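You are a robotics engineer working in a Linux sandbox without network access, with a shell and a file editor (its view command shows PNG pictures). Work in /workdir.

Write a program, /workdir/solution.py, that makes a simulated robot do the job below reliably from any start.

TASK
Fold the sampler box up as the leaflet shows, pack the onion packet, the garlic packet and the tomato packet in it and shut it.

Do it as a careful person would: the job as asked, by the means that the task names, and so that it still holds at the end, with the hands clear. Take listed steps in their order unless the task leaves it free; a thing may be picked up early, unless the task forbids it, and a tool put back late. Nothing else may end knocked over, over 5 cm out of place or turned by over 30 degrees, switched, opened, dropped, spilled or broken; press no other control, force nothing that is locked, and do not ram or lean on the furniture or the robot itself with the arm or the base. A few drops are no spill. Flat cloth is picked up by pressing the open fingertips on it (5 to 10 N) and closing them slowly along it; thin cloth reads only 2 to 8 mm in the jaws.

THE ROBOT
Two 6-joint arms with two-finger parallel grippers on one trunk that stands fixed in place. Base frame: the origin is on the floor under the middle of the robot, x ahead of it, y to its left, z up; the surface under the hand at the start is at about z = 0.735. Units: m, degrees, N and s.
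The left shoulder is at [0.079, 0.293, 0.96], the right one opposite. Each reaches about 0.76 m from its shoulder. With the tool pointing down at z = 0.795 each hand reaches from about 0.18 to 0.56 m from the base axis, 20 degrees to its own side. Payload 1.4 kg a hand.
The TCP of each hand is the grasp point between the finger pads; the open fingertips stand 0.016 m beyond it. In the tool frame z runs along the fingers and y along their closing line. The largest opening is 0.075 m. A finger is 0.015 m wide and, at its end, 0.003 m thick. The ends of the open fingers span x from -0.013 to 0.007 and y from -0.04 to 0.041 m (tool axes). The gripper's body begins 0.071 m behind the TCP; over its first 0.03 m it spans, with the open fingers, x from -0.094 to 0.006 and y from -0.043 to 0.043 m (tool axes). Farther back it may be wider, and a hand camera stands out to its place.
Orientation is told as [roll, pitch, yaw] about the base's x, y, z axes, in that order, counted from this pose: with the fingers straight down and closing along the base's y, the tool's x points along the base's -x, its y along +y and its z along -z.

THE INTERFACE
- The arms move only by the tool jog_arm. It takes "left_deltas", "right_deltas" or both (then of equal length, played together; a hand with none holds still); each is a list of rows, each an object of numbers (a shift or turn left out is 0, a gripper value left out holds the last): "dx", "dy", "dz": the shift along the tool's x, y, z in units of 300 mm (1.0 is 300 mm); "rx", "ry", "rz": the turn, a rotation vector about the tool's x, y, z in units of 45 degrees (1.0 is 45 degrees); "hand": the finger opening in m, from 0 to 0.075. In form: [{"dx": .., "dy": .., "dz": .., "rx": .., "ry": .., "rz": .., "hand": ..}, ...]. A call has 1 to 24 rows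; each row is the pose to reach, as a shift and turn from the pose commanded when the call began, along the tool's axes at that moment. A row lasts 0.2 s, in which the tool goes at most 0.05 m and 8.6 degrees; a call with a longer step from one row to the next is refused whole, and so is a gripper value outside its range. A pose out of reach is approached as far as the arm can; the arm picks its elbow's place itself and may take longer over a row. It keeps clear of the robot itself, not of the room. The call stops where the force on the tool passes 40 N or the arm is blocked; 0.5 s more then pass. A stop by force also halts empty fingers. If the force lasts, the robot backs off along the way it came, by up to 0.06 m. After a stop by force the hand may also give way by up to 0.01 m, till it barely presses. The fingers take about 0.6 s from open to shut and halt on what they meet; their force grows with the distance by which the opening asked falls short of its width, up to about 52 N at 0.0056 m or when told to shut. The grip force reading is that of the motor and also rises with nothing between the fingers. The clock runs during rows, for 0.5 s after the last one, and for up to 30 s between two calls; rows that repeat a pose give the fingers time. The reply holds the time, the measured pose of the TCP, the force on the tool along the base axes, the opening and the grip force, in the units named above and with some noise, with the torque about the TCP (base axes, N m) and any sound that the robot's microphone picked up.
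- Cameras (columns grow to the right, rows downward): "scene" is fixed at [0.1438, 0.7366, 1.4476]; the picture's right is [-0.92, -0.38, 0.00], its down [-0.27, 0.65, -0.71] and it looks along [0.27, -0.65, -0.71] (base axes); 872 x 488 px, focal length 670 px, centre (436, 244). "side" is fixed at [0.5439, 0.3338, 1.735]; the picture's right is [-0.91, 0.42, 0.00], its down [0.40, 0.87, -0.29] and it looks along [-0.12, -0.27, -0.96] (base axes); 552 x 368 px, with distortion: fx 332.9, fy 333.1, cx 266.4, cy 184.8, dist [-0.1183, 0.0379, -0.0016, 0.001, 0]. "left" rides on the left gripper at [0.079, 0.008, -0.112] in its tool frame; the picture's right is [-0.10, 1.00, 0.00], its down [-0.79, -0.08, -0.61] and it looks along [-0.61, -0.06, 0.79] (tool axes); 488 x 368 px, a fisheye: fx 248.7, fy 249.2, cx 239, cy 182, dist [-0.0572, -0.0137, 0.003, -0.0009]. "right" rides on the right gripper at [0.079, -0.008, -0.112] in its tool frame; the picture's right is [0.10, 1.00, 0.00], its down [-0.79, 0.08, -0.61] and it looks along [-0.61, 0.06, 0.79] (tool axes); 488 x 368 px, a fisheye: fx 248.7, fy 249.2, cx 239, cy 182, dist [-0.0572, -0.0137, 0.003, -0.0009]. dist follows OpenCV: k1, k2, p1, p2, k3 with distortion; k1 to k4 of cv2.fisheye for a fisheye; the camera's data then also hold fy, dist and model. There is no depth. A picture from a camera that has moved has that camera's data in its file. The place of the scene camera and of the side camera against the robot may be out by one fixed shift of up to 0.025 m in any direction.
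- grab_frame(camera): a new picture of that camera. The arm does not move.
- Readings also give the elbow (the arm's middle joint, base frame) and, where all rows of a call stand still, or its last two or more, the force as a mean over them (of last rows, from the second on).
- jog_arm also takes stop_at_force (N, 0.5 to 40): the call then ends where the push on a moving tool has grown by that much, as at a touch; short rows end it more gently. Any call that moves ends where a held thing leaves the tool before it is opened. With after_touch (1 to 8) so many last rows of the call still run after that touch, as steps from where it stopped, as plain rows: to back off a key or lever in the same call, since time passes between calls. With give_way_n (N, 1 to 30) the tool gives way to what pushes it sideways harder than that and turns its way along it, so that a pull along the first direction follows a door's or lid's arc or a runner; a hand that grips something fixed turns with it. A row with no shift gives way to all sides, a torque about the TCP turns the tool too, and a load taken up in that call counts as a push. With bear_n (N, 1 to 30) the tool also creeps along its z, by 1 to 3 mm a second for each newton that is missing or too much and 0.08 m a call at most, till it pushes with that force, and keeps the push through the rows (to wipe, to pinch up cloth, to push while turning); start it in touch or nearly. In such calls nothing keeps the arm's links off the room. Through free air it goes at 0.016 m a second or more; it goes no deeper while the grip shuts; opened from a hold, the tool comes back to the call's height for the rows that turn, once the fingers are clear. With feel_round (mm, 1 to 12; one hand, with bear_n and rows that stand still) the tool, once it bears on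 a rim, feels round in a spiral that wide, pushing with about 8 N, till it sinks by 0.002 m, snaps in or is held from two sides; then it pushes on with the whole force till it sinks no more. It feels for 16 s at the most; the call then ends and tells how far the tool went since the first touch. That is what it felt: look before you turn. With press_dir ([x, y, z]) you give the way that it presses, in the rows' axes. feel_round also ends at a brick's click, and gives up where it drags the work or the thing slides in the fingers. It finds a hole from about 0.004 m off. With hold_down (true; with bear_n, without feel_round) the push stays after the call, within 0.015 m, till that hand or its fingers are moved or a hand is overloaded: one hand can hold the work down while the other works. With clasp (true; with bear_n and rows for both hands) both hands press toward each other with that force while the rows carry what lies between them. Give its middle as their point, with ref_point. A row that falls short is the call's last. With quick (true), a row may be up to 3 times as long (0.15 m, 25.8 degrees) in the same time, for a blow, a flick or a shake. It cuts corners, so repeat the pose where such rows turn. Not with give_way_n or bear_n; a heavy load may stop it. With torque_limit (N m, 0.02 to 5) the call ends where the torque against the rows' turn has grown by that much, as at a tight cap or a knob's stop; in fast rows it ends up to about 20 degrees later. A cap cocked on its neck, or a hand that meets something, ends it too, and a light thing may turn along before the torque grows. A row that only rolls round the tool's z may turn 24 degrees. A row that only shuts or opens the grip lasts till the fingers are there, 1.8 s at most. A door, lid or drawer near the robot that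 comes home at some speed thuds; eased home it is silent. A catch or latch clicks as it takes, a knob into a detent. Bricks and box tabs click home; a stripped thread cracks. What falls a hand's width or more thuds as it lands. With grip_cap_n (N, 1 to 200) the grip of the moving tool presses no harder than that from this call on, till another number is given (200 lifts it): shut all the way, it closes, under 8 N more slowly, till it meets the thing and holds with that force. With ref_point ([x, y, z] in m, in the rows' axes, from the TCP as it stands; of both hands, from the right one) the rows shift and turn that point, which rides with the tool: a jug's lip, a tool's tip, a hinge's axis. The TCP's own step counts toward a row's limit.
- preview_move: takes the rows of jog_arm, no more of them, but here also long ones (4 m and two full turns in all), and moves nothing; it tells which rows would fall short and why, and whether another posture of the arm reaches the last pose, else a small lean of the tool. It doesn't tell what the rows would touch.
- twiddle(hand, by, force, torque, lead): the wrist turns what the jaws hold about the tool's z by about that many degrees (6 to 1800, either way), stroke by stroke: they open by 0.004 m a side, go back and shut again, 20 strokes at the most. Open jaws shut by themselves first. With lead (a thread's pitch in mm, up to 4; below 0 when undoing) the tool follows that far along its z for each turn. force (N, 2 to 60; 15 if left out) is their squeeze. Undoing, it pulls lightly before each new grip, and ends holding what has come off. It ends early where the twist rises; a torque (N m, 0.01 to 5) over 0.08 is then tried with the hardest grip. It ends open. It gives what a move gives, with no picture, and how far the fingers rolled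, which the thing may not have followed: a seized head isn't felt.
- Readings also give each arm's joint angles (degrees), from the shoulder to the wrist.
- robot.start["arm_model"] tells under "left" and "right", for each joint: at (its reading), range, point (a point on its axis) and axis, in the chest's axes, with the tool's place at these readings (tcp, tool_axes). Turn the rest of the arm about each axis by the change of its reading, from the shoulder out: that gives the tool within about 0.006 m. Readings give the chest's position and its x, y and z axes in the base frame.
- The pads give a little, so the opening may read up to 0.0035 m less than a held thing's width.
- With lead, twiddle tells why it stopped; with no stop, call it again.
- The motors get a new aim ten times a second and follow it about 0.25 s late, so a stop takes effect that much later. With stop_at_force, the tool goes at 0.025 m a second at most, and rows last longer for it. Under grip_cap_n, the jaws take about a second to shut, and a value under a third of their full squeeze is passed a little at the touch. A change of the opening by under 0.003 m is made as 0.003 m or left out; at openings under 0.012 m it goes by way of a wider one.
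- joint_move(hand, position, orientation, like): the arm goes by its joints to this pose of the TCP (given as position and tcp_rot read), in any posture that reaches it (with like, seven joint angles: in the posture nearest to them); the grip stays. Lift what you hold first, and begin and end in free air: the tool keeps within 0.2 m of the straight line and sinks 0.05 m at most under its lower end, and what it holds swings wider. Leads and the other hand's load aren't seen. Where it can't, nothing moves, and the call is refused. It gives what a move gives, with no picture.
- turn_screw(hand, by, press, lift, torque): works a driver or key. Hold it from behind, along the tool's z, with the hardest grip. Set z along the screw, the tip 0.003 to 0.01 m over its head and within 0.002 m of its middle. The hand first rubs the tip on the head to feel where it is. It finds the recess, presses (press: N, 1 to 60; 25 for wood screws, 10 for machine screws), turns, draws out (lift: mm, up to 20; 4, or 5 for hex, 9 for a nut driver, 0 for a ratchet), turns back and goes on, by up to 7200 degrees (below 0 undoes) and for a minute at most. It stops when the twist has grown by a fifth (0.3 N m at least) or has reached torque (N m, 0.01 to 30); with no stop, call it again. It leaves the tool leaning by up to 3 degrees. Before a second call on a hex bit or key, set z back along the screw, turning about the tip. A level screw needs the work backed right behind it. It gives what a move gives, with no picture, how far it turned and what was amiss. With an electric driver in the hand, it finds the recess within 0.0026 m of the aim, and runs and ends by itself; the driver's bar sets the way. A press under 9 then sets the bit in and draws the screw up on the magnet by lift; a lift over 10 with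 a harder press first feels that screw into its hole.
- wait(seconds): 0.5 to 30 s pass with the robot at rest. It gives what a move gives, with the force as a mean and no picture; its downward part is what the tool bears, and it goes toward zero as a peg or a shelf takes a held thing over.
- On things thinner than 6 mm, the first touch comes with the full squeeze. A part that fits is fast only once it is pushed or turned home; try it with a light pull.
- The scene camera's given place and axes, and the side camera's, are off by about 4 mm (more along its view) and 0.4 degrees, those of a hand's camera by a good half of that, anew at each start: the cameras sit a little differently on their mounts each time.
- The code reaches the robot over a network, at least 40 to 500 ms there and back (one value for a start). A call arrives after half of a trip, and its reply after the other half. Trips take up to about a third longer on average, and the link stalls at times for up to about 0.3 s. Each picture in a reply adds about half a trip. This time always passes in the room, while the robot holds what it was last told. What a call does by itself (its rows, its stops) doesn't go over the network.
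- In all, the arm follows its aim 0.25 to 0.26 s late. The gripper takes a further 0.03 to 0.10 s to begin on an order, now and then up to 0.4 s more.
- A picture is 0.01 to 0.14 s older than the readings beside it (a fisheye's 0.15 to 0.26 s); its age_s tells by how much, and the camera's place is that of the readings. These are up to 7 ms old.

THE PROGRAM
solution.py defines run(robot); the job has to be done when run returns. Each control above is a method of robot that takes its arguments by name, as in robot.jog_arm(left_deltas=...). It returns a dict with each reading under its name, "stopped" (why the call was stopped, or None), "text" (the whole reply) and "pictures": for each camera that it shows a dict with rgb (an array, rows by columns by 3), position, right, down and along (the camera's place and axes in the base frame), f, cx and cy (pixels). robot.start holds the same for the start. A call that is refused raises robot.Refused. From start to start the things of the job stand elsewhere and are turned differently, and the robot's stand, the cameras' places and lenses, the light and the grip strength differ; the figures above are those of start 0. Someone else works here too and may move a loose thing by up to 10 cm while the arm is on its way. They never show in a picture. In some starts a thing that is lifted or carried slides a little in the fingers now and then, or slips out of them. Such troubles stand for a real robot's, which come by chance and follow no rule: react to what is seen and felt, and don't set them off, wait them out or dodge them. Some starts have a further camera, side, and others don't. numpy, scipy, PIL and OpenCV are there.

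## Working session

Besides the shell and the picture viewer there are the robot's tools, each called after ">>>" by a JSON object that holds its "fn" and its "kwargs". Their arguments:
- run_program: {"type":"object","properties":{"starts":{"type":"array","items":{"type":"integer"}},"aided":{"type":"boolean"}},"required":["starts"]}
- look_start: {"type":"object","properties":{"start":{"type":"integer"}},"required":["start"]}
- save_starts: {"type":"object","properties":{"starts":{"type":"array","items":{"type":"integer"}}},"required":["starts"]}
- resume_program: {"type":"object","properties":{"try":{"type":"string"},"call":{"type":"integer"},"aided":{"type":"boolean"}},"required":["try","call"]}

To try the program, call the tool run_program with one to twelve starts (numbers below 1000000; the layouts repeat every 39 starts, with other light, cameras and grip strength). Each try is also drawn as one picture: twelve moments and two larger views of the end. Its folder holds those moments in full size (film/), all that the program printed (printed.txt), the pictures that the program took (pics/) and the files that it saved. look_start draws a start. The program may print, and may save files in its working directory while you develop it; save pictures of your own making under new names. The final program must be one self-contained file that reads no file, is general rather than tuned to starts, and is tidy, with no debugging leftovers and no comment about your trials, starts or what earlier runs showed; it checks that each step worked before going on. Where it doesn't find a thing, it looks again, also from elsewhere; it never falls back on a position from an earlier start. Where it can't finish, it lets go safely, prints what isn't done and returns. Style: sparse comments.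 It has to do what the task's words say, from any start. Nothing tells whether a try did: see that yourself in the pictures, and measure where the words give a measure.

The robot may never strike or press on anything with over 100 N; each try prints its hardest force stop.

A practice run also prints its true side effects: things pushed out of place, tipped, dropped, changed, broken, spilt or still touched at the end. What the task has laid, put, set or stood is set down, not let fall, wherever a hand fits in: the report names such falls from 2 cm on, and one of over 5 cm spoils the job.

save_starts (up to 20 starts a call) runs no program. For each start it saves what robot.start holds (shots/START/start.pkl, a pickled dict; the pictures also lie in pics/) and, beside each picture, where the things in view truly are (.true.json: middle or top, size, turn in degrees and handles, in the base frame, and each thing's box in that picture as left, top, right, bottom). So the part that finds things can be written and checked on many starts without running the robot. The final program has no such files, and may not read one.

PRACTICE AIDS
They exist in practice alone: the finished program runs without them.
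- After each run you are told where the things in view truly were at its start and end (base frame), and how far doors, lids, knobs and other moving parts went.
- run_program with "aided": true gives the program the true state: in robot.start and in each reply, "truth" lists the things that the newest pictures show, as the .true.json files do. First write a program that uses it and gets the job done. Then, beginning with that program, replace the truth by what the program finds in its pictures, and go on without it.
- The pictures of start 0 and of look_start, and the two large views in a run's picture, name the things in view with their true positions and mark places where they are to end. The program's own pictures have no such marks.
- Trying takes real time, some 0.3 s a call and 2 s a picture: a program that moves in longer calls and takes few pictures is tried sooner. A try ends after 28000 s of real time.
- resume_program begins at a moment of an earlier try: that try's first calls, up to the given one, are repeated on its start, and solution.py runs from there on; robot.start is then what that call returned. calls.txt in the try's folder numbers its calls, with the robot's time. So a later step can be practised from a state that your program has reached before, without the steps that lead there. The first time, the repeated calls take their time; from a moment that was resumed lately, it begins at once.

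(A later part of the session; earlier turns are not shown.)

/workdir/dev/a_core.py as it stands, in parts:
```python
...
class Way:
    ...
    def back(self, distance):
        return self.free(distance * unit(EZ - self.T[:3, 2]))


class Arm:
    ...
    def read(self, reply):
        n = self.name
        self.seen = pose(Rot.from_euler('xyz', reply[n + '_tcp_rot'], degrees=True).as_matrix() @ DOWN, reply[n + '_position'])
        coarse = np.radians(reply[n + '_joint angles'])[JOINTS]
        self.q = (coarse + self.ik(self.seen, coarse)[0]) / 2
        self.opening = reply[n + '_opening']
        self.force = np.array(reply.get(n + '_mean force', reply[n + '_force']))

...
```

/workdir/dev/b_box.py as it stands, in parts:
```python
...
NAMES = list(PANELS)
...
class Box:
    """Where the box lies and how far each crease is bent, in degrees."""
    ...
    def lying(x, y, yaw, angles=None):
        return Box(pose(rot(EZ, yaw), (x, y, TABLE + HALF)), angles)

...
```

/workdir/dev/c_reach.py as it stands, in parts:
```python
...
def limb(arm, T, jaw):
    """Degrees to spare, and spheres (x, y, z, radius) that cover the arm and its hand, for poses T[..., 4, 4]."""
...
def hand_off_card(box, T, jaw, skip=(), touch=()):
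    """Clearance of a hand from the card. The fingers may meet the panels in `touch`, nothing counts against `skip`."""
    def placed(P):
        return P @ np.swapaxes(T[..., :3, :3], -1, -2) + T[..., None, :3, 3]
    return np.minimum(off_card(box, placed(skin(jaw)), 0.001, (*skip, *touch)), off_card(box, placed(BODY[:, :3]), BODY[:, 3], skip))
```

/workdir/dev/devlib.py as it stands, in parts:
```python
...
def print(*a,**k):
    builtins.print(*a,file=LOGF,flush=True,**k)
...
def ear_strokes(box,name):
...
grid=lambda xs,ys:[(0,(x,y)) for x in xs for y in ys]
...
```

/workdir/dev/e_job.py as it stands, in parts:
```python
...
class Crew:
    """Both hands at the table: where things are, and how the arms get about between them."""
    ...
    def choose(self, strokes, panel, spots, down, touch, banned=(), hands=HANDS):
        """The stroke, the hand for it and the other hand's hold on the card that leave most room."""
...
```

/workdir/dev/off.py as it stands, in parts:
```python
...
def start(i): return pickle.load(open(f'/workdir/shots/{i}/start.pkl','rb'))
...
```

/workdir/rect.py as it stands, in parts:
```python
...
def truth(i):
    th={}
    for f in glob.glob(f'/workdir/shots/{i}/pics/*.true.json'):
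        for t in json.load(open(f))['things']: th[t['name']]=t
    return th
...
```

```bash
cd /workdir/dev; cat e_job.py devlib.py x3.py off.py
```

```text
# ---------------------------------------------------------------- the job

def other(hand):
    return HANDS[1 - HANDS.index(hand)]


def facing(arm, point):
    """Axes over a point with y toward the arm's foot and z up."""
    y = unit(np.r_[arm.points[0, :2] - point[:2], 0])
    return pose(np.column_stack([np.cross(y, EZ), y, EZ]), point)


class Crew:
    """Both hands at the table: where things are, and how the arms get about between them."""

    def __init__(self, robot):
        self.rig = Rig(robot)
        self.arms = self.rig.arms
        self.box = None
        self.parks = {h: pose(rot(EZ, s * 5) @ DOWN, (0.3, s * 0.33, TABLE + 0.24)) for h, s in zip(HANDS, (1, -1))}

    def room_for(self, hand, T, jaw, box=None):
        """Clearance of a hand in free air, from the table's things and from the card."""
        spare, spheres = limb(self.arms[hand], T, jaw)
        low = np.minimum((spheres[..., 9:, :] @ [0, 0, 1, -1]).min(-1) - TABLE - 0.03, (spare - 3) / 800)
        return low if self.box is None else np.minimum(low, hand_off_card(box or self.box, T, jaw) - 0.008)

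    def travel(self, speed=0.25, **goals):
        """Bring hands to Ways in free air, round each other and over the card."""
        stations, jaws = [], []
        for h, arm in self.arms.items():
            way = goals.get(h) or Way(arm.goal, arm.jaw)
            via = [shifted(T, 0.09 * EZ) for T in (arm.goal, way.T)] + [self.parks[h]]
            q, spare, _ = posture(arm, np.array(via))
            end, ok = arm.joints_for(way.T, posture(arm, way.T)[0])
            if not ok or arm.room(end) < 0:
                raise Trouble('the %s arm cannot reach %s' % (h, np.round(way.T[:3, 3], 3)))
            stations.append([arm.q_goal, end] + [v - arm.offset for v in q[spare > 0]])
            jaws.append(max(arm.jaw, way.jaw))
        legs = {}

        def leg(k, i, j):
            if (k, i, j) not in legs:
                arm = self.arms[HANDS[k]]
                T = np.array([arm.fk(q + arm.offset) for q in np.linspace(stations[k][i], stations[k][j], 14)])
                room = self.room_for(HANDS[k], T, jaws[k])
                legs[k, i, j] = limb(arm, T, jaws[k])[1], room.min() >= min(0, room[0], room[-1]) - 0.002
            return legs[k, i, j]
        queue, done = [(0, [(0, 0)])], set()
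        while queue:
            cost, route = heapq.heappop(queue)
            if route[-1] in done:
                continue
            if len(route) > 1:
                (A, free_a), (B, free_b) = (leg(k, route[-2][k], route[-1][k]) for k in (0, 1))
                between = apart(A, B)
                if not (free_a and free_b and between.min() >= min(0.03, between[0], between[-1]) - 0.003):
                    continue
            if route[-1] == (1, 1):
                break
            done.add(route[-1])
            for node in np.ndindex(len(stations[0]), len(stations[1])):
                length = [np.abs(stations[k][node[k]] - stations[k][route[-1][k]]).max() for k in (0, 1)]
                heapq.heappush(queue, (cost + 0.1 + max(length) + 0.2 * sum(length), route + [node]))
        else:
            raise Trouble('no clear way for the arms')
        steps = {h: [] for h in HANDS}
        for a, b in zip(route, route[1:]):
            span = max(np.abs((stations[k][b[k]] - stations[k][a[k]]) * [0.5, 0.5, 0.4, 0.3, 0.3, 0.3]).max() for k in (0, 1))
            s = np.linspace(0, 1, int(span / speed * 7) + 3)[1:]
            for k, h in enumerate(HANDS):
                jaw = goals[h].jaw if h in goals else self.arms[h].jaw
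                steps[h] += [(stations[k][a[k]] + (stations[k][b[k]] - stations[k][a[k]]) * u, jaw, np.zeros(6))
                             for u in s + 0.6 * s * (1 - s) * (2 * s - 1)]
        self.rig.follow(steps)

    def viewpoint(self, hand, point, roll=0, height=0.17, lean=(0, 0), avoid=None):
        """A pose in easy reach from which a hand's camera has the point well in its picture."""
        arm = self.arms[hand]
        frame = facing(arm, point)
        options = []
        for back in np.arange(0, 0.4, 0.02):
            for out in (0, 12, 24):
                R = leaning(frame, 90 + roll, lean[0] + out, lean[1])
                T = pose(R, point + height * EZ + (back + 0.3 * height - 0.03) * frame[:3, 1])
                options.append((back + out / 300, T))
        T = np.array([T for _, T in options])
        spare, spheres = limb(arm, T, 0.075)
        score = np.minimum(spare, 12) / 20 - [c for c, _ in options] + 10 * np.minimum(self.room_for(hand, T, 0.075), 0)
        if avoid is not None:
            score += 20 * np.minimum(apart(spheres, avoid) - 0.05, 0)
        return Way(T[score.argmax()], 0.075)

    def survey(self):
        """Find the blank, and take from views of it how the arms and cameras truly stand."""
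        rig = self.rig
        for h, arm in self.arms.items():
            rig.jump(h, shifted(arm.tool, 0.01 * EZ))
        near = [rig.picture(h) for h in HANDS]
        self.travel(**{h: Way(self.parks[h], 0.075) for h in HANDS})
        cams = [rig.picture(c) for c in rig.cameras]
        box, score = locate(near + cams, Box.lying(0.4, 0.1, 0), range(-180, 180, 6), 0.6)
        self.box = box
        middle = carry(box.T, mm(0, 50, 0))
        for h in HANDS:
            for roll, height, lean in ((0, 0.2, (0, 0)), (70, 0.13, (5, 15)), (-70, 0.13, (5, -15)), (0, 0.11, (20, 0))):
                park = self.parks[other(h)]
                view = self.viewpoint(h, middle, roll, height, lean, limb(self.arms[other(h)], park, 0.075)[1])
                self.travel(**{h: view, other(h): Way(park, 0.075)})
                cams.append(rig.picture(h))
        box, _ = fit(cams, box, reaches=(24, 16, 10, 6, 4, 3, 2, 2), sway=(0.0015, 0.005), arms=list(self.arms.values()))
        rig.places = {c: cam.T for c, cam in zip(rig.cameras, cams)}
        self.box = box
        return cams

    def look(self, loose=(), hands=HANDS):
        cams = [self.rig.picture(c) for c in (*hands, 'scene')]
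        self.box, agree = fit(cams, self.box, loose, reaches=(16, 10, 6, 4, 3, 2))
        return cams

    def holds(self, hand, box, panel, spots):
        """Poses in which a hand can press the card down at one of the spots, with their costs."""
        poses, costs = [], []
        for cost, spot in spots:
            point = carry(box.frames[panel], mm(*spot, 1.5))
            frame = facing(self.arms[hand], point)
            for roll in (0, -45, 45, -90, 90):
                for out in (-12, 5, 20, 35):
                    for side in (0, -25, 25):
                        poses.append(standing(leaning(frame, 90 + roll, out, side), point))
                        costs.append(cost + (np.hypot(out, side) / 75) ** 2 + abs(roll) / 2000)
        return np.array(poses), np.array(costs)

    def choose(self, strokes, panel, spots, down, touch, banned=(), hands=HANDS):
        """The stroke, the hand for it and the other hand's hold on the card that leave most room."""
        best, states = (-np.inf,), [w.box for w in strokes[0][1][::4] + strokes[0][1][-1:]]
        for hand in hands:
            arm, helper = self.arms[hand], self.arms[other(hand)]
            H, costs = self.holds(other(hand), states[0], panel, spots)
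            spare = np.minimum(limb(helper, H, 0)[0], limb(helper, pose(p=0.07 * EZ) @ H, 0)[0] + 3)
            H, worth = H[spare > 4], (-costs - np.maximum(1 - spare / 20, 0) ** 2)[spare > 4]
            for box in states:
                clear = hand_off_card(box, H, 0, touch=[panel])
                worth = np.where(clear < 0.006, -np.inf, worth - np.maximum(1 - clear / 0.025, 0) ** 2 / 3)
            keep = [i for i in np.argsort(-worth)[:160] if np.isfinite(worth[i]) and all(gap(H[i], T)[0] > 0.003 for T in banned)]
            if not keep:
                continue
            H, worth = H[keep], worth[keep]
            spare, pressed = limb(helper, np.array([commanded(helper, Way(T, 0, -1.15 * down * EZ)) for T in H]), 0)
            worth, spheres = np.where(spare > 3, worth, -np.inf), limb(helper, H, 0)[1]
            ranked = []
            for cost, ways in strokes:
                spare = limb(arm, np.array([w.T for w in ways] + [ways[0].back(0.07).T]), ways[0].jaw)[0].min()
                if spare > 4 and all(gap(ways[0].T, T)[0] > 0.003 for T in banned):
                    ranked.append((-cost - max(1 - spare / 25, 0) ** 2, ways))
            for value, ways in sorted(ranked, key=lambda r: -r[0]):
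                if value + worth.max() < best[0]:
                    break
                clear = min(hand_off_card(w.box, w.T, w.jaw, touch=touch) for w in ways[::2])
                if clear < 0.002:
                    continue
                between = 1
                for w in ways[::3] + ways[-1:]:
                    spare, worker = limb(arm, commanded(arm, w), w.jaw)
                    between = np.minimum(between, apart(worker, pressed)) if spare > 3 else 0 * worth
                    between = np.minimum(between, apart(limb(arm, w.T, w.jaw)[1], spheres))
                total = np.where(between > 0.015, worth - np.maximum(1 - between / 0.05, 0) ** 2, -np.inf)
                total += value - max(1 - clear / 0.012, 0) ** 2
                if total.max() > best[0]:
                    best = (total.max(), hand, ways, Way(H[total.argmax()], 0, -down * EZ))
        return best

    def single(self, strokes, touch, banned=()):
        """The stroke and the hand for it that leave most room, with the other hand parked."""
        best = (-np.inf,)
        for hand, arm in self.arms.items():
            parked = limb(self.arms[other(hand)], self.parks[other(hand)], 0.075)[1]
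            for cost, ways in strokes:
                T = np.array([w.T for w in ways] + [ways[0].free(0.07 * EZ).T])
                spare, spheres = limb(arm, T, 0.075)
                value = -cost - max(1 - spare.min() / 25, 0) ** 2
                if spare.min() < 4 or value < best[0] or any(gap(T[0], B)[0] < 0.003 for B in banned):
                    continue
                loaded = max(ways, key=lambda w: np.linalg.norm(w.force))
                value -= 2 * (1 - arm.bearable(posture(arm, loaded.T)[0], loaded.wrench)[1])
                spare = limb(arm, np.array([commanded(arm, w) for w in ways[2::2]]), 0.075)[0].min()
                clear = min(hand_off_card(w.box, w.T, w.jaw, touch=touch) for w in ways[::2])
                value -= max(1 - clear / 0.012, 0) ** 2
                if value > best[0] and spare > 3 and clear > 0.002 and apart(spheres, parked).min() > 0.02:
                    best = (value, hand, ways)
        return best

    def approach(self, strokes, touch):
        """Bring one hand over the start of a stroke. `strokes` makes them for a box."""
        banned = []
        for _ in range(6):
            planned = self.box
            choice = self.single(strokes(planned), touch, banned)
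            if len(choice) == 1:
                break
            _, hand, ways = choice
            self.travel(**{hand: ways[0].free(0.07 * EZ), other(hand): Way(self.parks[other(hand)], 0.075)})
            self.look(hands=[hand])
            d, a = gap(planned.T, self.box.T)
            if d + a / 300 > 0.02:
                continue
            ways = [w.but(T=self.box.T @ inv(planned.T) @ w.T, box=Box(self.box.T, w.box.angles)) for w in ways]
            if self.rig.allowed(**{hand: ways}):
                return hand, ways
            banned.append(ways[0].T)
        raise Trouble('no way to set a hand to the %s' % touch[0])

    def engage(self, strokes, panel, spots, down, touch, hands=HANDS):
        """Pin the card with one hand and bring the other to the start of a stroke. `strokes` makes them for a box."""
        banned = []
        for _ in range(6):
            planned = self.box
            choice = self.choose(strokes(planned), panel, spots, down, touch, banned, hands)
            if len(choice) == 1:
                break
            _, hand, ways, hold = choice
            self.travel(**{hand: ways[0].back(0.07), other(hand): hold.back(0.07)})
            self.look(hands=[hand])
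            d, a = gap(planned.T, self.box.T)
            if d + a / 300 > 0.02:
                continue
            D = self.box.T @ inv(planned.T)
            ways, hold = [w.but(T=D @ w.T, box=Box(self.box.T, w.box.angles)) for w in ways], hold.but(T=D @ hold.T)
            if not self.rig.allowed(**{hand: ways, other(hand): [hold.but(force=hold.force - w.force * [0.4, 0.4, 0]) for w in ways]}):
                banned += [ways[0].T if len(banned) % 2 else hold.T]
                continue
            self.hand, self.hold = hand, hold
            self.rig.move(0.1, **{hand: [ways[0].back(0.02)], other(hand): [hold.back(0.007)]})
            self.rig.move(0.08, **{other(hand): [hold.but(force=-3 * EZ, speed=0.015), hold]})
            return ways
        raise Trouble('no way to set both hands to the %s' % touch[0])

    def push(self, ways, speed=0.06):
        """Follow Ways with the working hand while the other holds; gives how far its point is off the last."""
        holds = [self.hold.but(force=self.hold.force - w.force * [0.4, 0.4, 0]) for w in ways]
        self.rig.move(speed, **{self.hand: ways, other(self.hand): holds})
        return carry(self.arms[self.hand].tool, ways[-1].at) - carry(ways[-1].T, ways[-1].at)

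    def leave(self, ways):
        self.push(ways, 0.1)
        self.rig.move(0.12, **{self.hand: [ways[-1].back(0.03), ways[-1].back(0.07)],
                               other(self.hand): [self.hold.free(), self.hold.back(0.07)]})

    def recover(self):
        """Open both hands, draw them off whatever they touch, and make sure of their commanded poses."""
        for h, arm in self.arms.items():
            for step in range(4):
                low = arm.tool[2, 3] < TABLE + 0.13
                try:
                    if low and step == 0 and 0.0015 < arm.opening < 0.07:
                        self.rig.move(0.08, squeeze=200, **{h: [Way(arm.tool, min(arm.opening + 0.02, 0.075))] * 2})
                    elif low and step:
                        self.rig.move(0.08, **{h: [Way(arm.tool, arm.jaw).back(0.04)]})
                except Trouble:
                    pass
        for h, arm in self.arms.items():
            if not arm.synced:
                self.rig.jump(h, shifted(arm.tool, 0.01 * EZ))


import pickle,builtins,time
SHORT={'left side':'LS','right side':'RS','left back ear':'LB','right back ear':'RB','left front ear':'LF','right front ear':'RF','front wall':'F','wall top':'T','inner wall':'I','back wall':'B','lid':'L','left lid wing':'LW','right lid wing':'RW','lid flap':'P'}
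TRUTH={}
I=lambda v:','.join(str(int(round(x))) for x in v)
def tangles(): return {n:TRUTH['sampler box '+n]['now'] for n in SHORT if 'sampler box '+n in TRUTH}
def tbox():
    t=TRUTH['sampler box'];return Box.lying(*t['centre'][:2],t['yaw'],{**dict.fromkeys(SHORT,0.),**tangles()})
def astr(a): return ' '.join(f'{SHORT[k]}{round(v)}' for k,v in a.items() if abs(v)>=1)
def show(rig,tag,hands=HANDS):
    b=TRUTH.get('sampler box')
    print(tag,astr(tangles()),'|',b and I(list(np.array(b['centre'])*1000)+[b['yaw'],b['tilt']]),*['%s e%s'%(h[0].upper(),I((rig.arms[h].tool-rig.arms[h].goal)[:3,3]*1000)) for h in hands])
LOG=[];CAMS=[]
_take=Rig.take
def take(self,reply):
    r=_take(self,reply)
    TRUTH.update({t['name']:t for t in reply.get('truth',[])})
    LOG.append(dict(r={k:v for k,v in reply.items() if k not in('pictures',)},arms={h:dict(q=a.q,qc=a.q_cmd,qg=a.q_goal,way=a.way,w=a.wrench,tool=a.tool,goal=a.goal) for h,a in self.arms.items()}))
    return r
Rig.take=take
_picture=Rig.picture
def picture(self,camera):
    c=_picture(self,camera)
    CAMS.append(dict(name=camera,T=c.T.copy(),links=c.links,mount=getattr(c,'mount',None),truth=dict(TRUTH),t=self.reply['t']))
    return c
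Rig.picture=picture
LOGF=open('log.txt','w')
def print(*a,**k):
    builtins.print(*a,file=LOGF,flush=True,**k)
def run(robot):
    import traceback
    np.set_printoptions(precision=1,suppress=True,linewidth=200)
    TRUTH.update({t['name']:t for t in robot.start.get('truth',[])})
    try: main(robot)
    except Exception: print(traceback.format_exc()[-900:])
    finally: pickle.dump((dict(robot.start,pictures=None),LOG,CAMS),open('log.pkl','wb'))
def ear_strokes(box,name):
    out=[];s=SIDES[name.split()[0]];f=-1 if 'front' in name else 1
    for yaw in range(0,360,45):
        for o in (0,-20,20):
            for lean in (15,28):
                w=turn_ear(box,name,leaning(box.T,yaw,o,s*lean),leaning(box.T,yaw,o,0),152)
                h=max(carry(x.T,x.at)[2] for x in w[2:5])-TABLE
                if h<.022: out.append(((np.hypot(o,lean)/100)**2+h*10,w))
    return out
grid=lambda xs,ys:[(0,(x,y)) for x in xs for y in ys]
_engage=Crew.engage
def engage(crew,*a,**k):
    ways=_engage(crew,*a,**k);Rb=crew.box.T[:3,:3]
    print('>',a[4][0],crew.hand,'z',I(ways[0].T[:3,2]@Rb*100),'x',I(ways[0].T[:3,0]@Rb*100),'hold',I(carry(inv(crew.box.T)@crew.hold.T,TIP)*1000),'err',I((crew.box.place-tbox().place)*[1e3,1e3,1]) if TRUTH else '','t',crew.rig.reply['t'])
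    return ways
Crew.engage=engage
def resume(robot):
    crew=Crew(robot);d=pickle.load(open('/workdir/dev/state.pkl','rb')) if 0 else STATE
    for h,arm in crew.arms.items(): arm.offset,arm.seat=np.array(d[h][0]),np.array(d[h][1]);crew.rig.jump(h,shifted(arm.tool,.01*EZ))
    crew.rig.places={k:np.array(v) for k,v in d['places'].items()};crew.box=Box.lying(*d['place'],d['angles'])
    return crew
def mark(crew,tag):
    d={h:(a.offset.tolist(),a.seat.tolist()) for h,a in crew.arms.items()};d.update(places={k:v.tolist() for k,v in crew.rig.places.items()},place=crew.box.place.tolist(),angles={k:float(v) for k,v in crew.box.angles.items()})
    open('state_%s.py'%tag,'w').write('STATE=%r\n'%d);print('mark',tag,'t',crew.rig.reply['t'])

def prise(crew,ways,n):
    C=crew.box.crease(n)
    for k in range(4):
        e0=crew.push(ways[:3])@C[:3,:3];e=crew.push(ways[3:9])@C[:3,:3];print('  pass',I(e0*1e3),I(e*1e3),astr(tangles()))
        if e[1]>-.012: return True
        crew.push([ways[8].free(),ways[8].free(C[:3,1]*.04),ways[0].free(C[:3,1]*.005)],.1)
    crew.leave([ways[0]])
def press(crew,w,e,secs=2):
    m=unit(w.force)
    for k in range(2):
        print('  top',I(e*1e3),'along %.1f F %.1f'%(e@m*1e3,np.linalg.norm(w.force)),astr(tangles()))
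        w=w.but(force=w.force-m*(e@m)*150);crew.push([w]);crew.rig.rest(secs);e=carry(crew.arms[crew.hand].tool,w.at)-carry(w.T,w.at)
    print('  top',I(e*1e3),'along %.1f F %.1f'%(e@m*1e3,np.linalg.norm(w.force)),astr(tangles()))
def ear(crew,n):
    ways=crew.engage(lambda b:ear_strokes(b,n),'floor',grid((-60,0,60),(-40,0,40)),16,[n])
    e=crew.push(ways[:8]);print('  mid',I(e*1e3),astr(tangles()));press(crew,ways[-1],crew.push(ways[8:]))
    crew.leave([w.free() for w in ways[:4:-2]]);show(crew.rig,'  left',[]);crew.box=crew.box.bent(tangles())

def nips(fn,box,n,*a):
    C=box.crease(n);mid=.005*(1 if 'left' in n else -1)*0
    return [((side/40)**2+abs(spot)*3,fn(box,n,leaning(C,yaw,0,side),spot,*a)) for yaw in (0,180) for side in (0,-12,12,-24,24) for spot in ((0,) if 'wing' in n else (0,-.03,.03))]
def rep(crew,h,w,n):
    arm=crew.arms[h];C=crew.box.crease(n)
    print('  ',round(w.box.angles[n]),'jaw %.1f/%.1f'%(arm.opening*1e3,w.jaw*1e3),crew.rig.reply[h+'_grip_force'],'e',I((carry(arm.tool,fingertip(arm.opening,np.sign(w.at[1])))-carry(w.T,w.at))@C[:3,:3]*1e3),'F',I(arm.force@C[:3,:3]),SHORT[n],round(tangles()[n]))
def letgo(crew,h,w,n):
    C=crew.box.crease(n);f=np.sign(w.at[1]);tip=fingertip(.075,f)
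    o=Way(tipped(w.T[:3,:3],carry(w.T,w.at),tip),.075,(0,0,-6),at=tip)
    crew.rig.move(.1,squeeze=200,**{h:[o,o.free(),o.free(-.03*o.T[:3,2]),o.free(-.04*o.T[:3,2]+.04*EZ)]});crew.box=crew.box.bent(tangles());show(crew.rig,'  left',[])
def brk(crew,n):
    rig=crew.rig;h,ws=crew.approach(lambda b:nips(break_crease,b.bent({n:0}),n),[n,PANELS[n].parent]);print('>',n,h,'z',I(ws[0].T[:3,2]@crew.box.T[:3,:3]*100),'t',rig.reply['t'])
    rig.move(.08,**{h:ws[:3]});rig.grip(h,0,grip_cap_n=5);rig.rest(1.5);rep(crew,h,ws[3],n)
    rig.move(.06,squeeze=15 if n=='lid flap' else 12,**{h:ws[3:4]});rig.move(.06,18,**{h:ws[4:]});rep(crew,h,ws[-1],n);letgo(crew,h,ws[-1],n)
def over(crew,n,top,secs=4):
    rig=crew.rig;h,ws=crew.approach(lambda b:nips(fold_over,b,n,top),[n,PANELS[n].parent]);print('>',n,h,'z',I(ws[0].T[:3,2]@crew.box.T[:3,:3]*100),'t',rig.reply['t'])
    rig.move(.08,**{h:ws[:3]});rig.move(.05,20,squeeze=12,**{h:ws[3:8]});rep(crew,h,ws[7],n)
    rig.move(.06,**{h:[ws[8].but(jaw=ws[7].jaw)]});rig.send({h:[(crew.arms[h].q_cmd,j) for j in np.linspace(ws[7].jaw,ws[8].jaw,6)[1:]]});rep(crew,h,ws[-1],n);rig.rest(secs);letgo(crew,h,ws[-1],n)

def fronts(fn,box,outs):
    C=box.crease('front wall')
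    return [((side/40)**2+abs(spot)*3,fn(box,leaning(C,yaw,o,side),spot)) for yaw in (0,180) for o in outs for side in (0,-12,12) for spot in (0,-.02,.02)]
def front(crew):
    n='front wall';rig=crew.rig;T=['front wall','wall top','inner wall'];spots=grid((-70,-35,0,35,70),(0,25))
    ways=crew.engage(lambda b:fronts(raise_front,b,(5,)),'floor',spots,20,T);C=crew.box.crease(n)
    if not prise(crew,ways,n): return
    e=crew.push(ways[9:]);print('  up',I(e*1e3),astr(tangles()))
    crew.leave([w.free() for w in ways[:8:-1]]+[ways[9].free(C[:3,1]*.04)]);show(rig,'  left',[]);crew.box=crew.box.bent(tangles())
def roll(crew):
    rig=crew.rig;T=['front wall','wall top','inner wall'];spots=grid((-70,-35,0,35,70),(0,25))
    ways=crew.engage(lambda b:fronts(roll_front,b,(0,)),'floor',spots,20,T);C=crew.box.crease('front wall');h=crew.hand
    for a,b in ((0,5),(5,6),(6,8),(8,10),(10,12),(12,14),(14,16)):
        e=crew.push(ways[a:b])@C[:3,:3];print('  ',b,I(e*1e3),crew.arms[h].opening,astr(tangles()),rig.reply.get('sound'))
    rig.grip(h,0,grip_cap_n=25);rig.rest(1.5);print('  sq',crew.arms[h].opening,astr(tangles()),[l for e in LOG[-4:] for l in e['r']['text'].splitlines() if 'lick' in l or 'sound' in l])
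    w=ways[-1].but(jaw=.03,force=(0,0,0));rig.move(.08,squeeze=200,**{h:[w,w]});crew.leave([w.free(.045*EZ)]);show(rig,'  left',[]);crew.box=crew.box.bent(tangles())
def attempt(crew,fn,*a):
    try: fn(crew,*a)
    except Trouble as e: print('!',fn.__name__,a,str(e)[:90],astr(tangles()));crew.recover();crew.box=crew.box.bent(tangles())
def main(robot):
    crew=resume(robot)
    for n in NAMES:
        if 'ear' in n and crew.box.angles[PANELS[n].parent]>60: attempt(crew,ear,n)
    mark(crew,'ears')
    attempt(crew,front);mark(crew,'front');attempt(crew,roll);mark(crew,'roll')
import sys,os,glob,json,pickle,time
sys.path.insert(0,'/workdir')
for _f in sorted(glob.glob('/workdir/dev/[a-g]_*.py')): exec(compile(open(_f).read(),_f,'exec'))
from rect import truth
np.set_printoptions(precision=1,suppress=True,linewidth=180)
def start(i): return pickle.load(open(f'/workdir/shots/{i}/start.pkl','rb'))
def draw(cam,box,s=1.5):
    im=cv2.resize(cam.rgb,None,fx=s,fy=s);e=Edges(cam,box);o,st,cl=e.search(1.5)
    for u,f,x in zip(e.u,e.free,st): cv2.circle(im,tuple(((u+.5)*s).astype(int)),1,((0,255,0) if f else (0,200,255)) if x>.5 else (255,0,0),-1)
    return im
def sheet(ims,cols,name='/workdir/pics/r.png'):
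    H=min(i.shape[0] for i in ims);ims=[cv2.resize(i,(i.shape[1]*H//i.shape[0],H),interpolation=cv2.INTER_AREA) for i in ims]
    rows=[np.hstack(ims[i:i+cols]) for i in range(0,len(ims),cols)];W=max(r.shape[1] for r in rows)
    cv2.imwrite(name,np.vstack([np.pad(r,((0,0),(0,W-r.shape[1]),(0,0))) for r in rows])[...,::-1])
def loadpic(f):
    d=json.load(open(f[:-4]+'.json'));d['rgb']=cv2.imread(f)[...,::-1].copy();return d
def runcams(d):
    """cameras of a run, as they were made in it"""
    st,LOG,CAMS=pickle.load(open(d+'/log.pkl','rb'));fs=[f for f in sorted(glob.glob(d+'/pics/*.png')) if not os.path.basename(f).startswith('000_')]
    arms={h:Arm(h,st) for h in HANDS};out=[]
    for f,c in zip(fs,CAMS):
        e=[e for e in LOG if e['r']['t']<=c['t']][-1]
        for a in arms.values(): a.read(e['r'])
        cam=Camera(loadpic(f),arms.get(c['name']));cam.links=c['links'];cam.info=c;cam.file=f;out.append(cam)
    return arms,out
def truebox(th):
    t=th['sampler box'];return Box.lying(*t['centre'][:2],t['yaw'],{n:th.get('sampler box '+n,{}).get('now',0.) for n in NAMES[1:]})
```

View /workdir/start0/pics/000_scene.png

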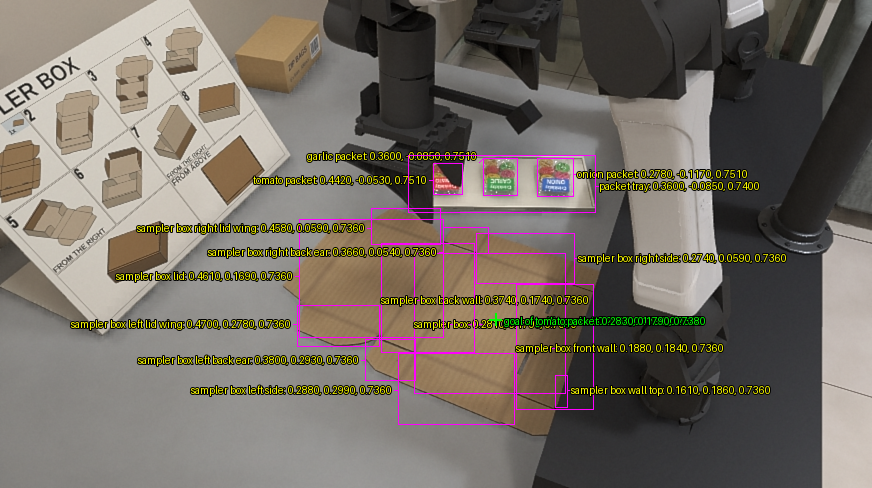

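```bash
cd /workdir/dev; cat lay.py; python3 lay.py 2>&1 | head -50; python3 -c "
import json
d=json.load(open('/workdir/shots/4/pics/000_scene.true.json'))
for t in (d if isinstance(d,list) else d['things']):
    if any(k in t['name'] for k in ('top','inner','tray','onion')) or t['name']=='sampler box': print(t)
import pickle
s=pickle.load(open('/workdir/shots/4/start.pkl','rb'));print(s['arm_model']['left']['range'],s['arm_model']['right']['range'])
"; ls /workdir/pics | head -30
```

```text
from off import *
ims=[]
names=set()
for i in range(39):
    th=truth(i);st=start(i);arms={h:Arm(h,st) for h in HANDS}
    cam=Camera(st['pictures']['scene']);S=230
    X,Y=np.meshgrid(np.arange(1.0,-.0,-1/S),np.arange(.65,-.6,-1/S),indexing='ij')
    u=cam.project(np.stack([X,Y,X*0+TABLE],-1)).astype(np.float32)
    im=cv2.remap(cam.rgb,u[...,0],u[...,1],cv2.INTER_AREA)
    px=lambda P:np.int32(np.stack([(.65-P[...,1])*S,(1.0-P[...,0])*S],-1))
    b=th['sampler box'];B=Box.lying(*b['centre'][:2],b['yaw'])
    for n in NAMES: cv2.polylines(im,[px(carry(B.frames[n],PANELS[n].V))],True,(255,255,0),1)
    t=th.get('packet tray')
    if t:
        V=carry(pose(rot(EZ,t['yaw']),t['centre']),np.array([[1,1,0],[1,-1,0],[-1,-1,0],[-1,1,0]])*np.array(t['size'])/2);cv2.polylines(im,[px(V)],True,(255,0,0),1)
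    for y in (.3,-.3): cv2.circle(im,tuple(px(np.array([.06,y]))),int(.55*S),(0,255,0),1)
    cv2.putText(im,str(i),(3,14),0,.5,(255,255,255),1);ims.append(im);names|=set(th)
sheet(ims,7);print([n for n in names if 'sampler' not in n])
['garlic packet', 'tomato packet', 'packet tray', 'onion packet']
{'name': 'sampler box', 'centre': [0.376, 0.166, 0.736], 'size': [0.193, 0.138, 0.003], 'yaw': -103.0, 'tilt': 0, 'foot_top_z': [0.735, 0.738], 'box': [359, 268, 543, 405]}
{'name': 'onion packet', 'centre': [0.359, -0.12, 0.751], 'size': [0.052, 0.088, 0.02], 'yaw': -35.0, 'tilt': 0, 'foot_top_z': [0.741, 0.761], 'box': [522, 196, 585, 228]}
{'name': 'packet tray', 'centre': [0.433, -0.167, 0.74], 'size': [0.13, 0.29, 0.01], 'yaw': -122.0, 'tilt': 0, 'foot_top_z': [0.735, 0.745], 'box': [447, 148, 609, 252]}
{'name': 'sampler box wall top', 'centre': [0.259, 0.193, 0.736], 'moves': 'turns', 'axis': [0.22, 0.98, 0.0], 'pivot': [0.263, 0.192, 0.736], 'now': -0.0, 'shut_open': [90.0, 0.0], 'box': [476, 335, 577, 432]}
{'name': 'sampler box inner wall', 'centre': [0.234, 0.199, 0.736], 'handles': [[0.219, 0.202, 0.736]], 'moves': 'turns', 'axis': [0.22, 0.98, 0.0], 'pivot': [0.256, 0.194, 0.736], 'now': -0.0, 'shut_open': [90.0, 0.0], 'box': [480, 338, 608, 456]}
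[[-148.0, 173.0], [-88.0, 118.0], [0.0, 0.0], [2.0, 175.0], [-88.0, 88.0], [2.0, 178.0], [-118.0, 118.0]] [[-148.0, 173.0], [-88.0, 118.0], [0.0, 0.0], [2.0, 175.0], [-88.0, 88.0], [2.0, 178.0], [-118.0, 118.0]]
leaf.png
m0.png
r.png
r2.png
templ.png
```

View /workdir/pics/r.png

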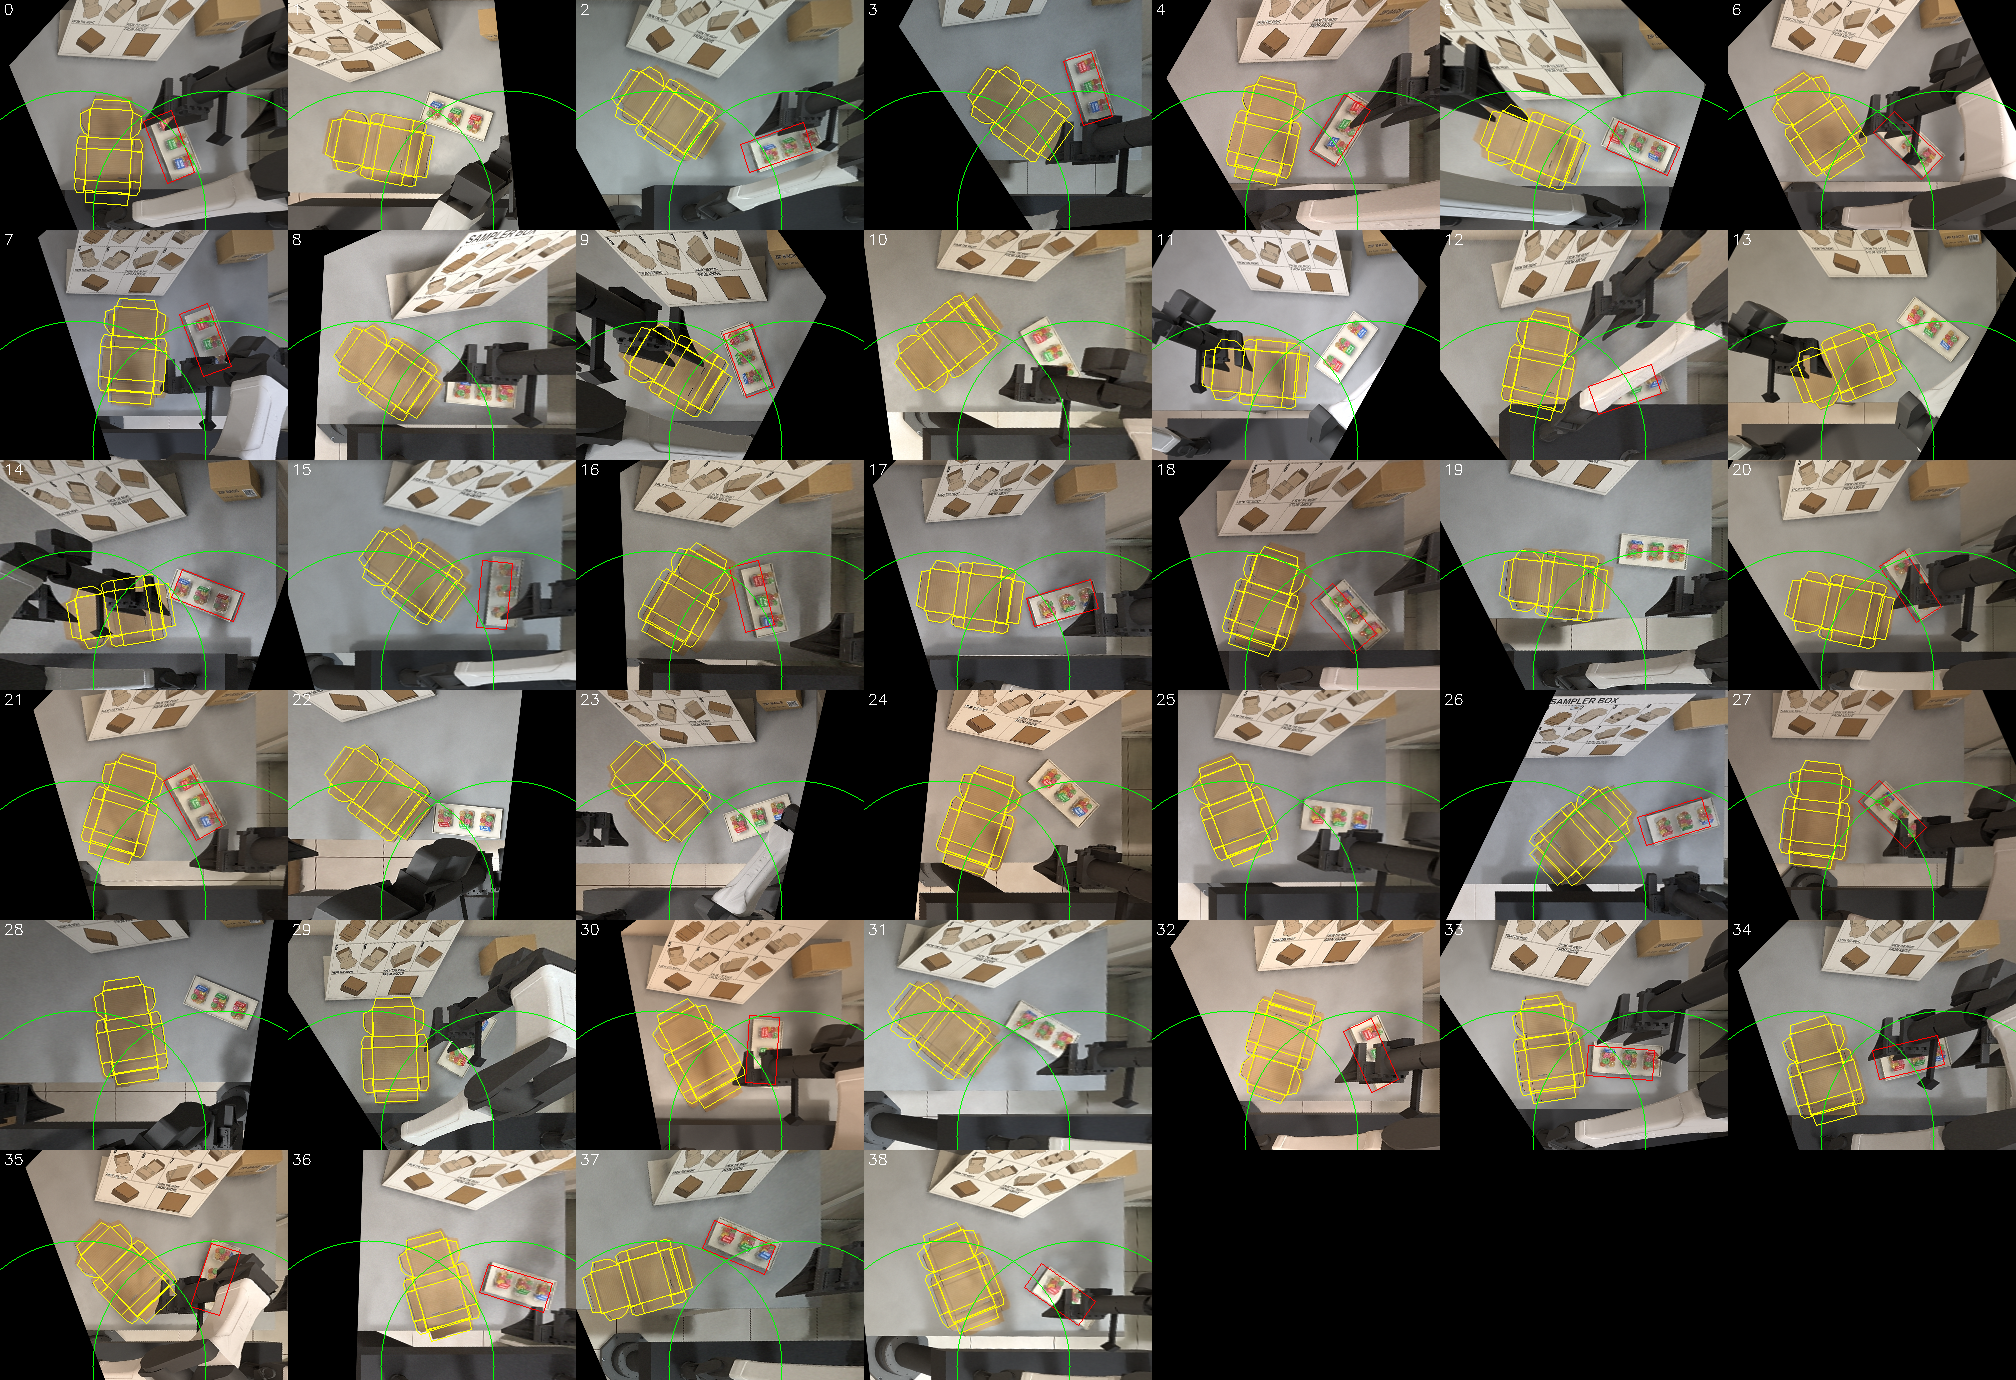

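View /workdir/pics/leaf.png

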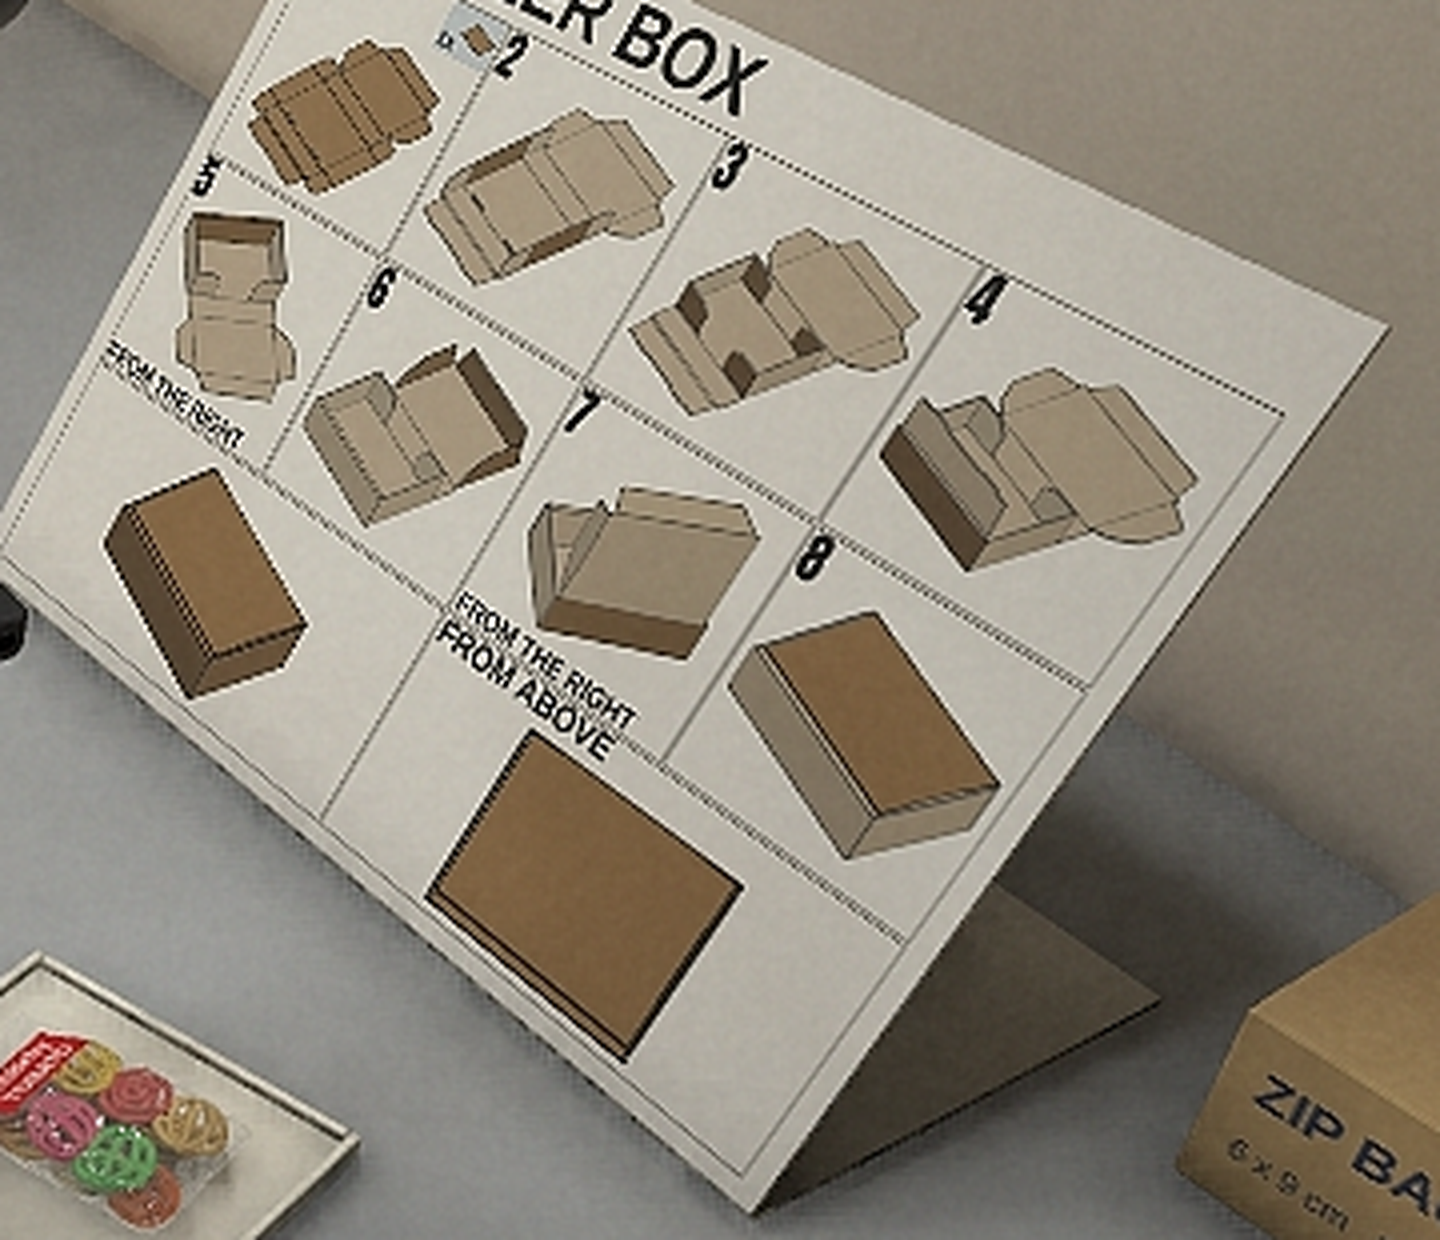

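```bash
cd /workdir/dev; python3 -c "
from off import *
th=truth(4)
for n,t in th.items(): print(n,{k:v for k,v in t.items() if k in('handles','shut_open')})
for i in range(39):
    th=truth(i);b=th['sampler box'];t=th.get('packet tray')
    print(i,np.round(np.array(b['centre'][:2])*100).astype(int),int(b['yaw']),'T',t and np.round(np.array(t['centre'][:2])*100).astype(int),t and int(t['yaw']),end=' | ')
"
```

```text
sampler box {}
onion packet {}
sampler box inside {}
garlic packet {}
tomato packet {}
sampler box right front ear {'handles': [[0.236, 0.08, 0.736]], 'shut_open': [90.0, 0.0]}
sampler box right side {'shut_open': [90.0, 0.0]}
sampler box front wall {'shut_open': [90.0, 0.0]}
packet tray {}
sampler box wall top {'shut_open': [90.0, 0.0]}
sampler box inner wall {'handles': [[0.219, 0.202, 0.736]], 'shut_open': [90.0, 0.0]}
sampler box right back ear {'handles': [[0.46, 0.029, 0.736]], 'shut_open': [90.0, 0.0]}
sampler box back wall {'shut_open': [90.0, 0.0]}
sampler box left front ear {'handles': [[0.286, 0.3, 0.736]], 'shut_open': [90.0, 0.0]}
sampler box left side {'shut_open': [90.0, 0.0]}
sampler box left back ear {'handles': [[0.51, 0.249, 0.736]], 'shut_open': [90.0, 0.0]}
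0 [28 18] -93 T [36 -8] -69 | 1 [35 19] -11 T None None | 2 [48 22] -34 T [ 36 -22] -161 | 3 [48 -7] -36 T [ 61 -32] -72 | 4 [38 17] -103 T [ 43 -17] -122 | 5 [34 18] -21 T [ 36 -23] -23 | 6 [41 23] -56 T [ 37 -13] 136 | 7 [42  8] -94 T [ 52 -24] -69 | 8 [35 18] -35 T None None | 9 [37 16] -31 T [ 43 -10] -70 | 10 [53 25] 38 T None None | 11 [38 14] -5 T None None | 12 [36 22] -102 T [ 30 -15] 19 | 13 [42  9] 21 T None None | 14 [35  7] 9 T [ 41 -25] 159 | 15 [46  7] -36 T [ 41 -25] 85 | 16 [36 20] -120 T [ 41 -12] -76 | 17 [40 13] -8 T [ 38 -21] 16 | 18 [33 18] -108 T [ 31 -18] 131 | 19 [45 10] -7 T None None | 20 [34 11] -12 T [ 45 -14] 123 | 21 [43 13] -107 T [ 50 -19] -61 | 22 [52 22] -37 T None None | 23 [53 24] -45 T None None | 24 [38 17] -109 T None None | 25 [42 27] -69 T None None | 26 [33  8] -137 T [ 43 -37] 17 | 27 [40 27] -97 T [46 -6] 135 | 28 [46  8] -81 T None None | 29 [38 18] -88 T None None | 30 [37  9] -61 T [ 44 -16] -94 | 31 [49 28] -39 T None None | 32 [50  8] 73 T [ 41 -30] -66 | 33 [38 18] -82 T [ 38 -13] 176 | 34 [29 23] -74 T [ 40 -14] 13 | 35 [43  6] -46 T [ 44 -29] 72 | 36 [36 -2] -74 T [ 40 -34] -17 | 37 [44 33] 16 T [58 -6] -23 | 38 [39 21] -68 T [ 37 -20] -35 | 
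```

```bash
cd /workdir/dev; cat > off2.py <<'E'
from off import *
import builtins
_src=open('/workdir/dev/devlib.py').read().replace("LOGF=open('log.txt','w')","LOGF=sys.stdout")
exec(_src)
class Fake:
    def __init__(s,i): s.start=start(i)
def crew_at(i=4): return Crew(Fake(i))
E
cat > t8.py <<'E'
from off2 import *
crew=crew_at(4)
for n in ('left front ear','right front ear','right back ear'):
    b=Box.lying(.376,.166,-103,{**dict.fromkeys(NAMES[1:],0.),'left side':79,'right side':80})
    t=time.time();S=ear_strokes(b,n);print(n,len(S),time.time()-t)
    for h,arm in crew.arms.items():
        sp=np.array([limb(arm,np.array([w.T for w in ways]+[ways[0].back(.07).T]),0)[0].min() for c,ways in S])
        cl=np.array([min(hand_off_card(w.box,w.T,w.jaw,touch=[n]) for w in ways[::2]) for c,ways in S])
        print(h,(sp>4).sum(),(cl>.002).sum(),((sp>4)&(cl>.002)).sum(),sp.max())
    t=time.time();r=crew.choose(S,'floor',grid((-60,0,60),(-40,0,40)),16,[n]);print(r[:2],time.time()-t)
E
python3 t8.py
```

```text
left front ear 16 0.2362980842590332
left 4 13 3 34.44371811640559
right 0 13 0 -178.2693035257874
(np.float64(-0.9409340168899917), 'left') 1.6120707988739014
right front ear 16 0.24260616302490234
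left 1 12 0 4.280986710435238
right 0 12 0 -3.5940488024473893
(-inf,) 1.544506549835205
right back ear 16 0.30641746520996094
left 1 11 1 9.885011047157857
right 3 11 3 8.763126103009142
(np.float64(-1.3283948070541998), 'right') 1.7839305400848389
```

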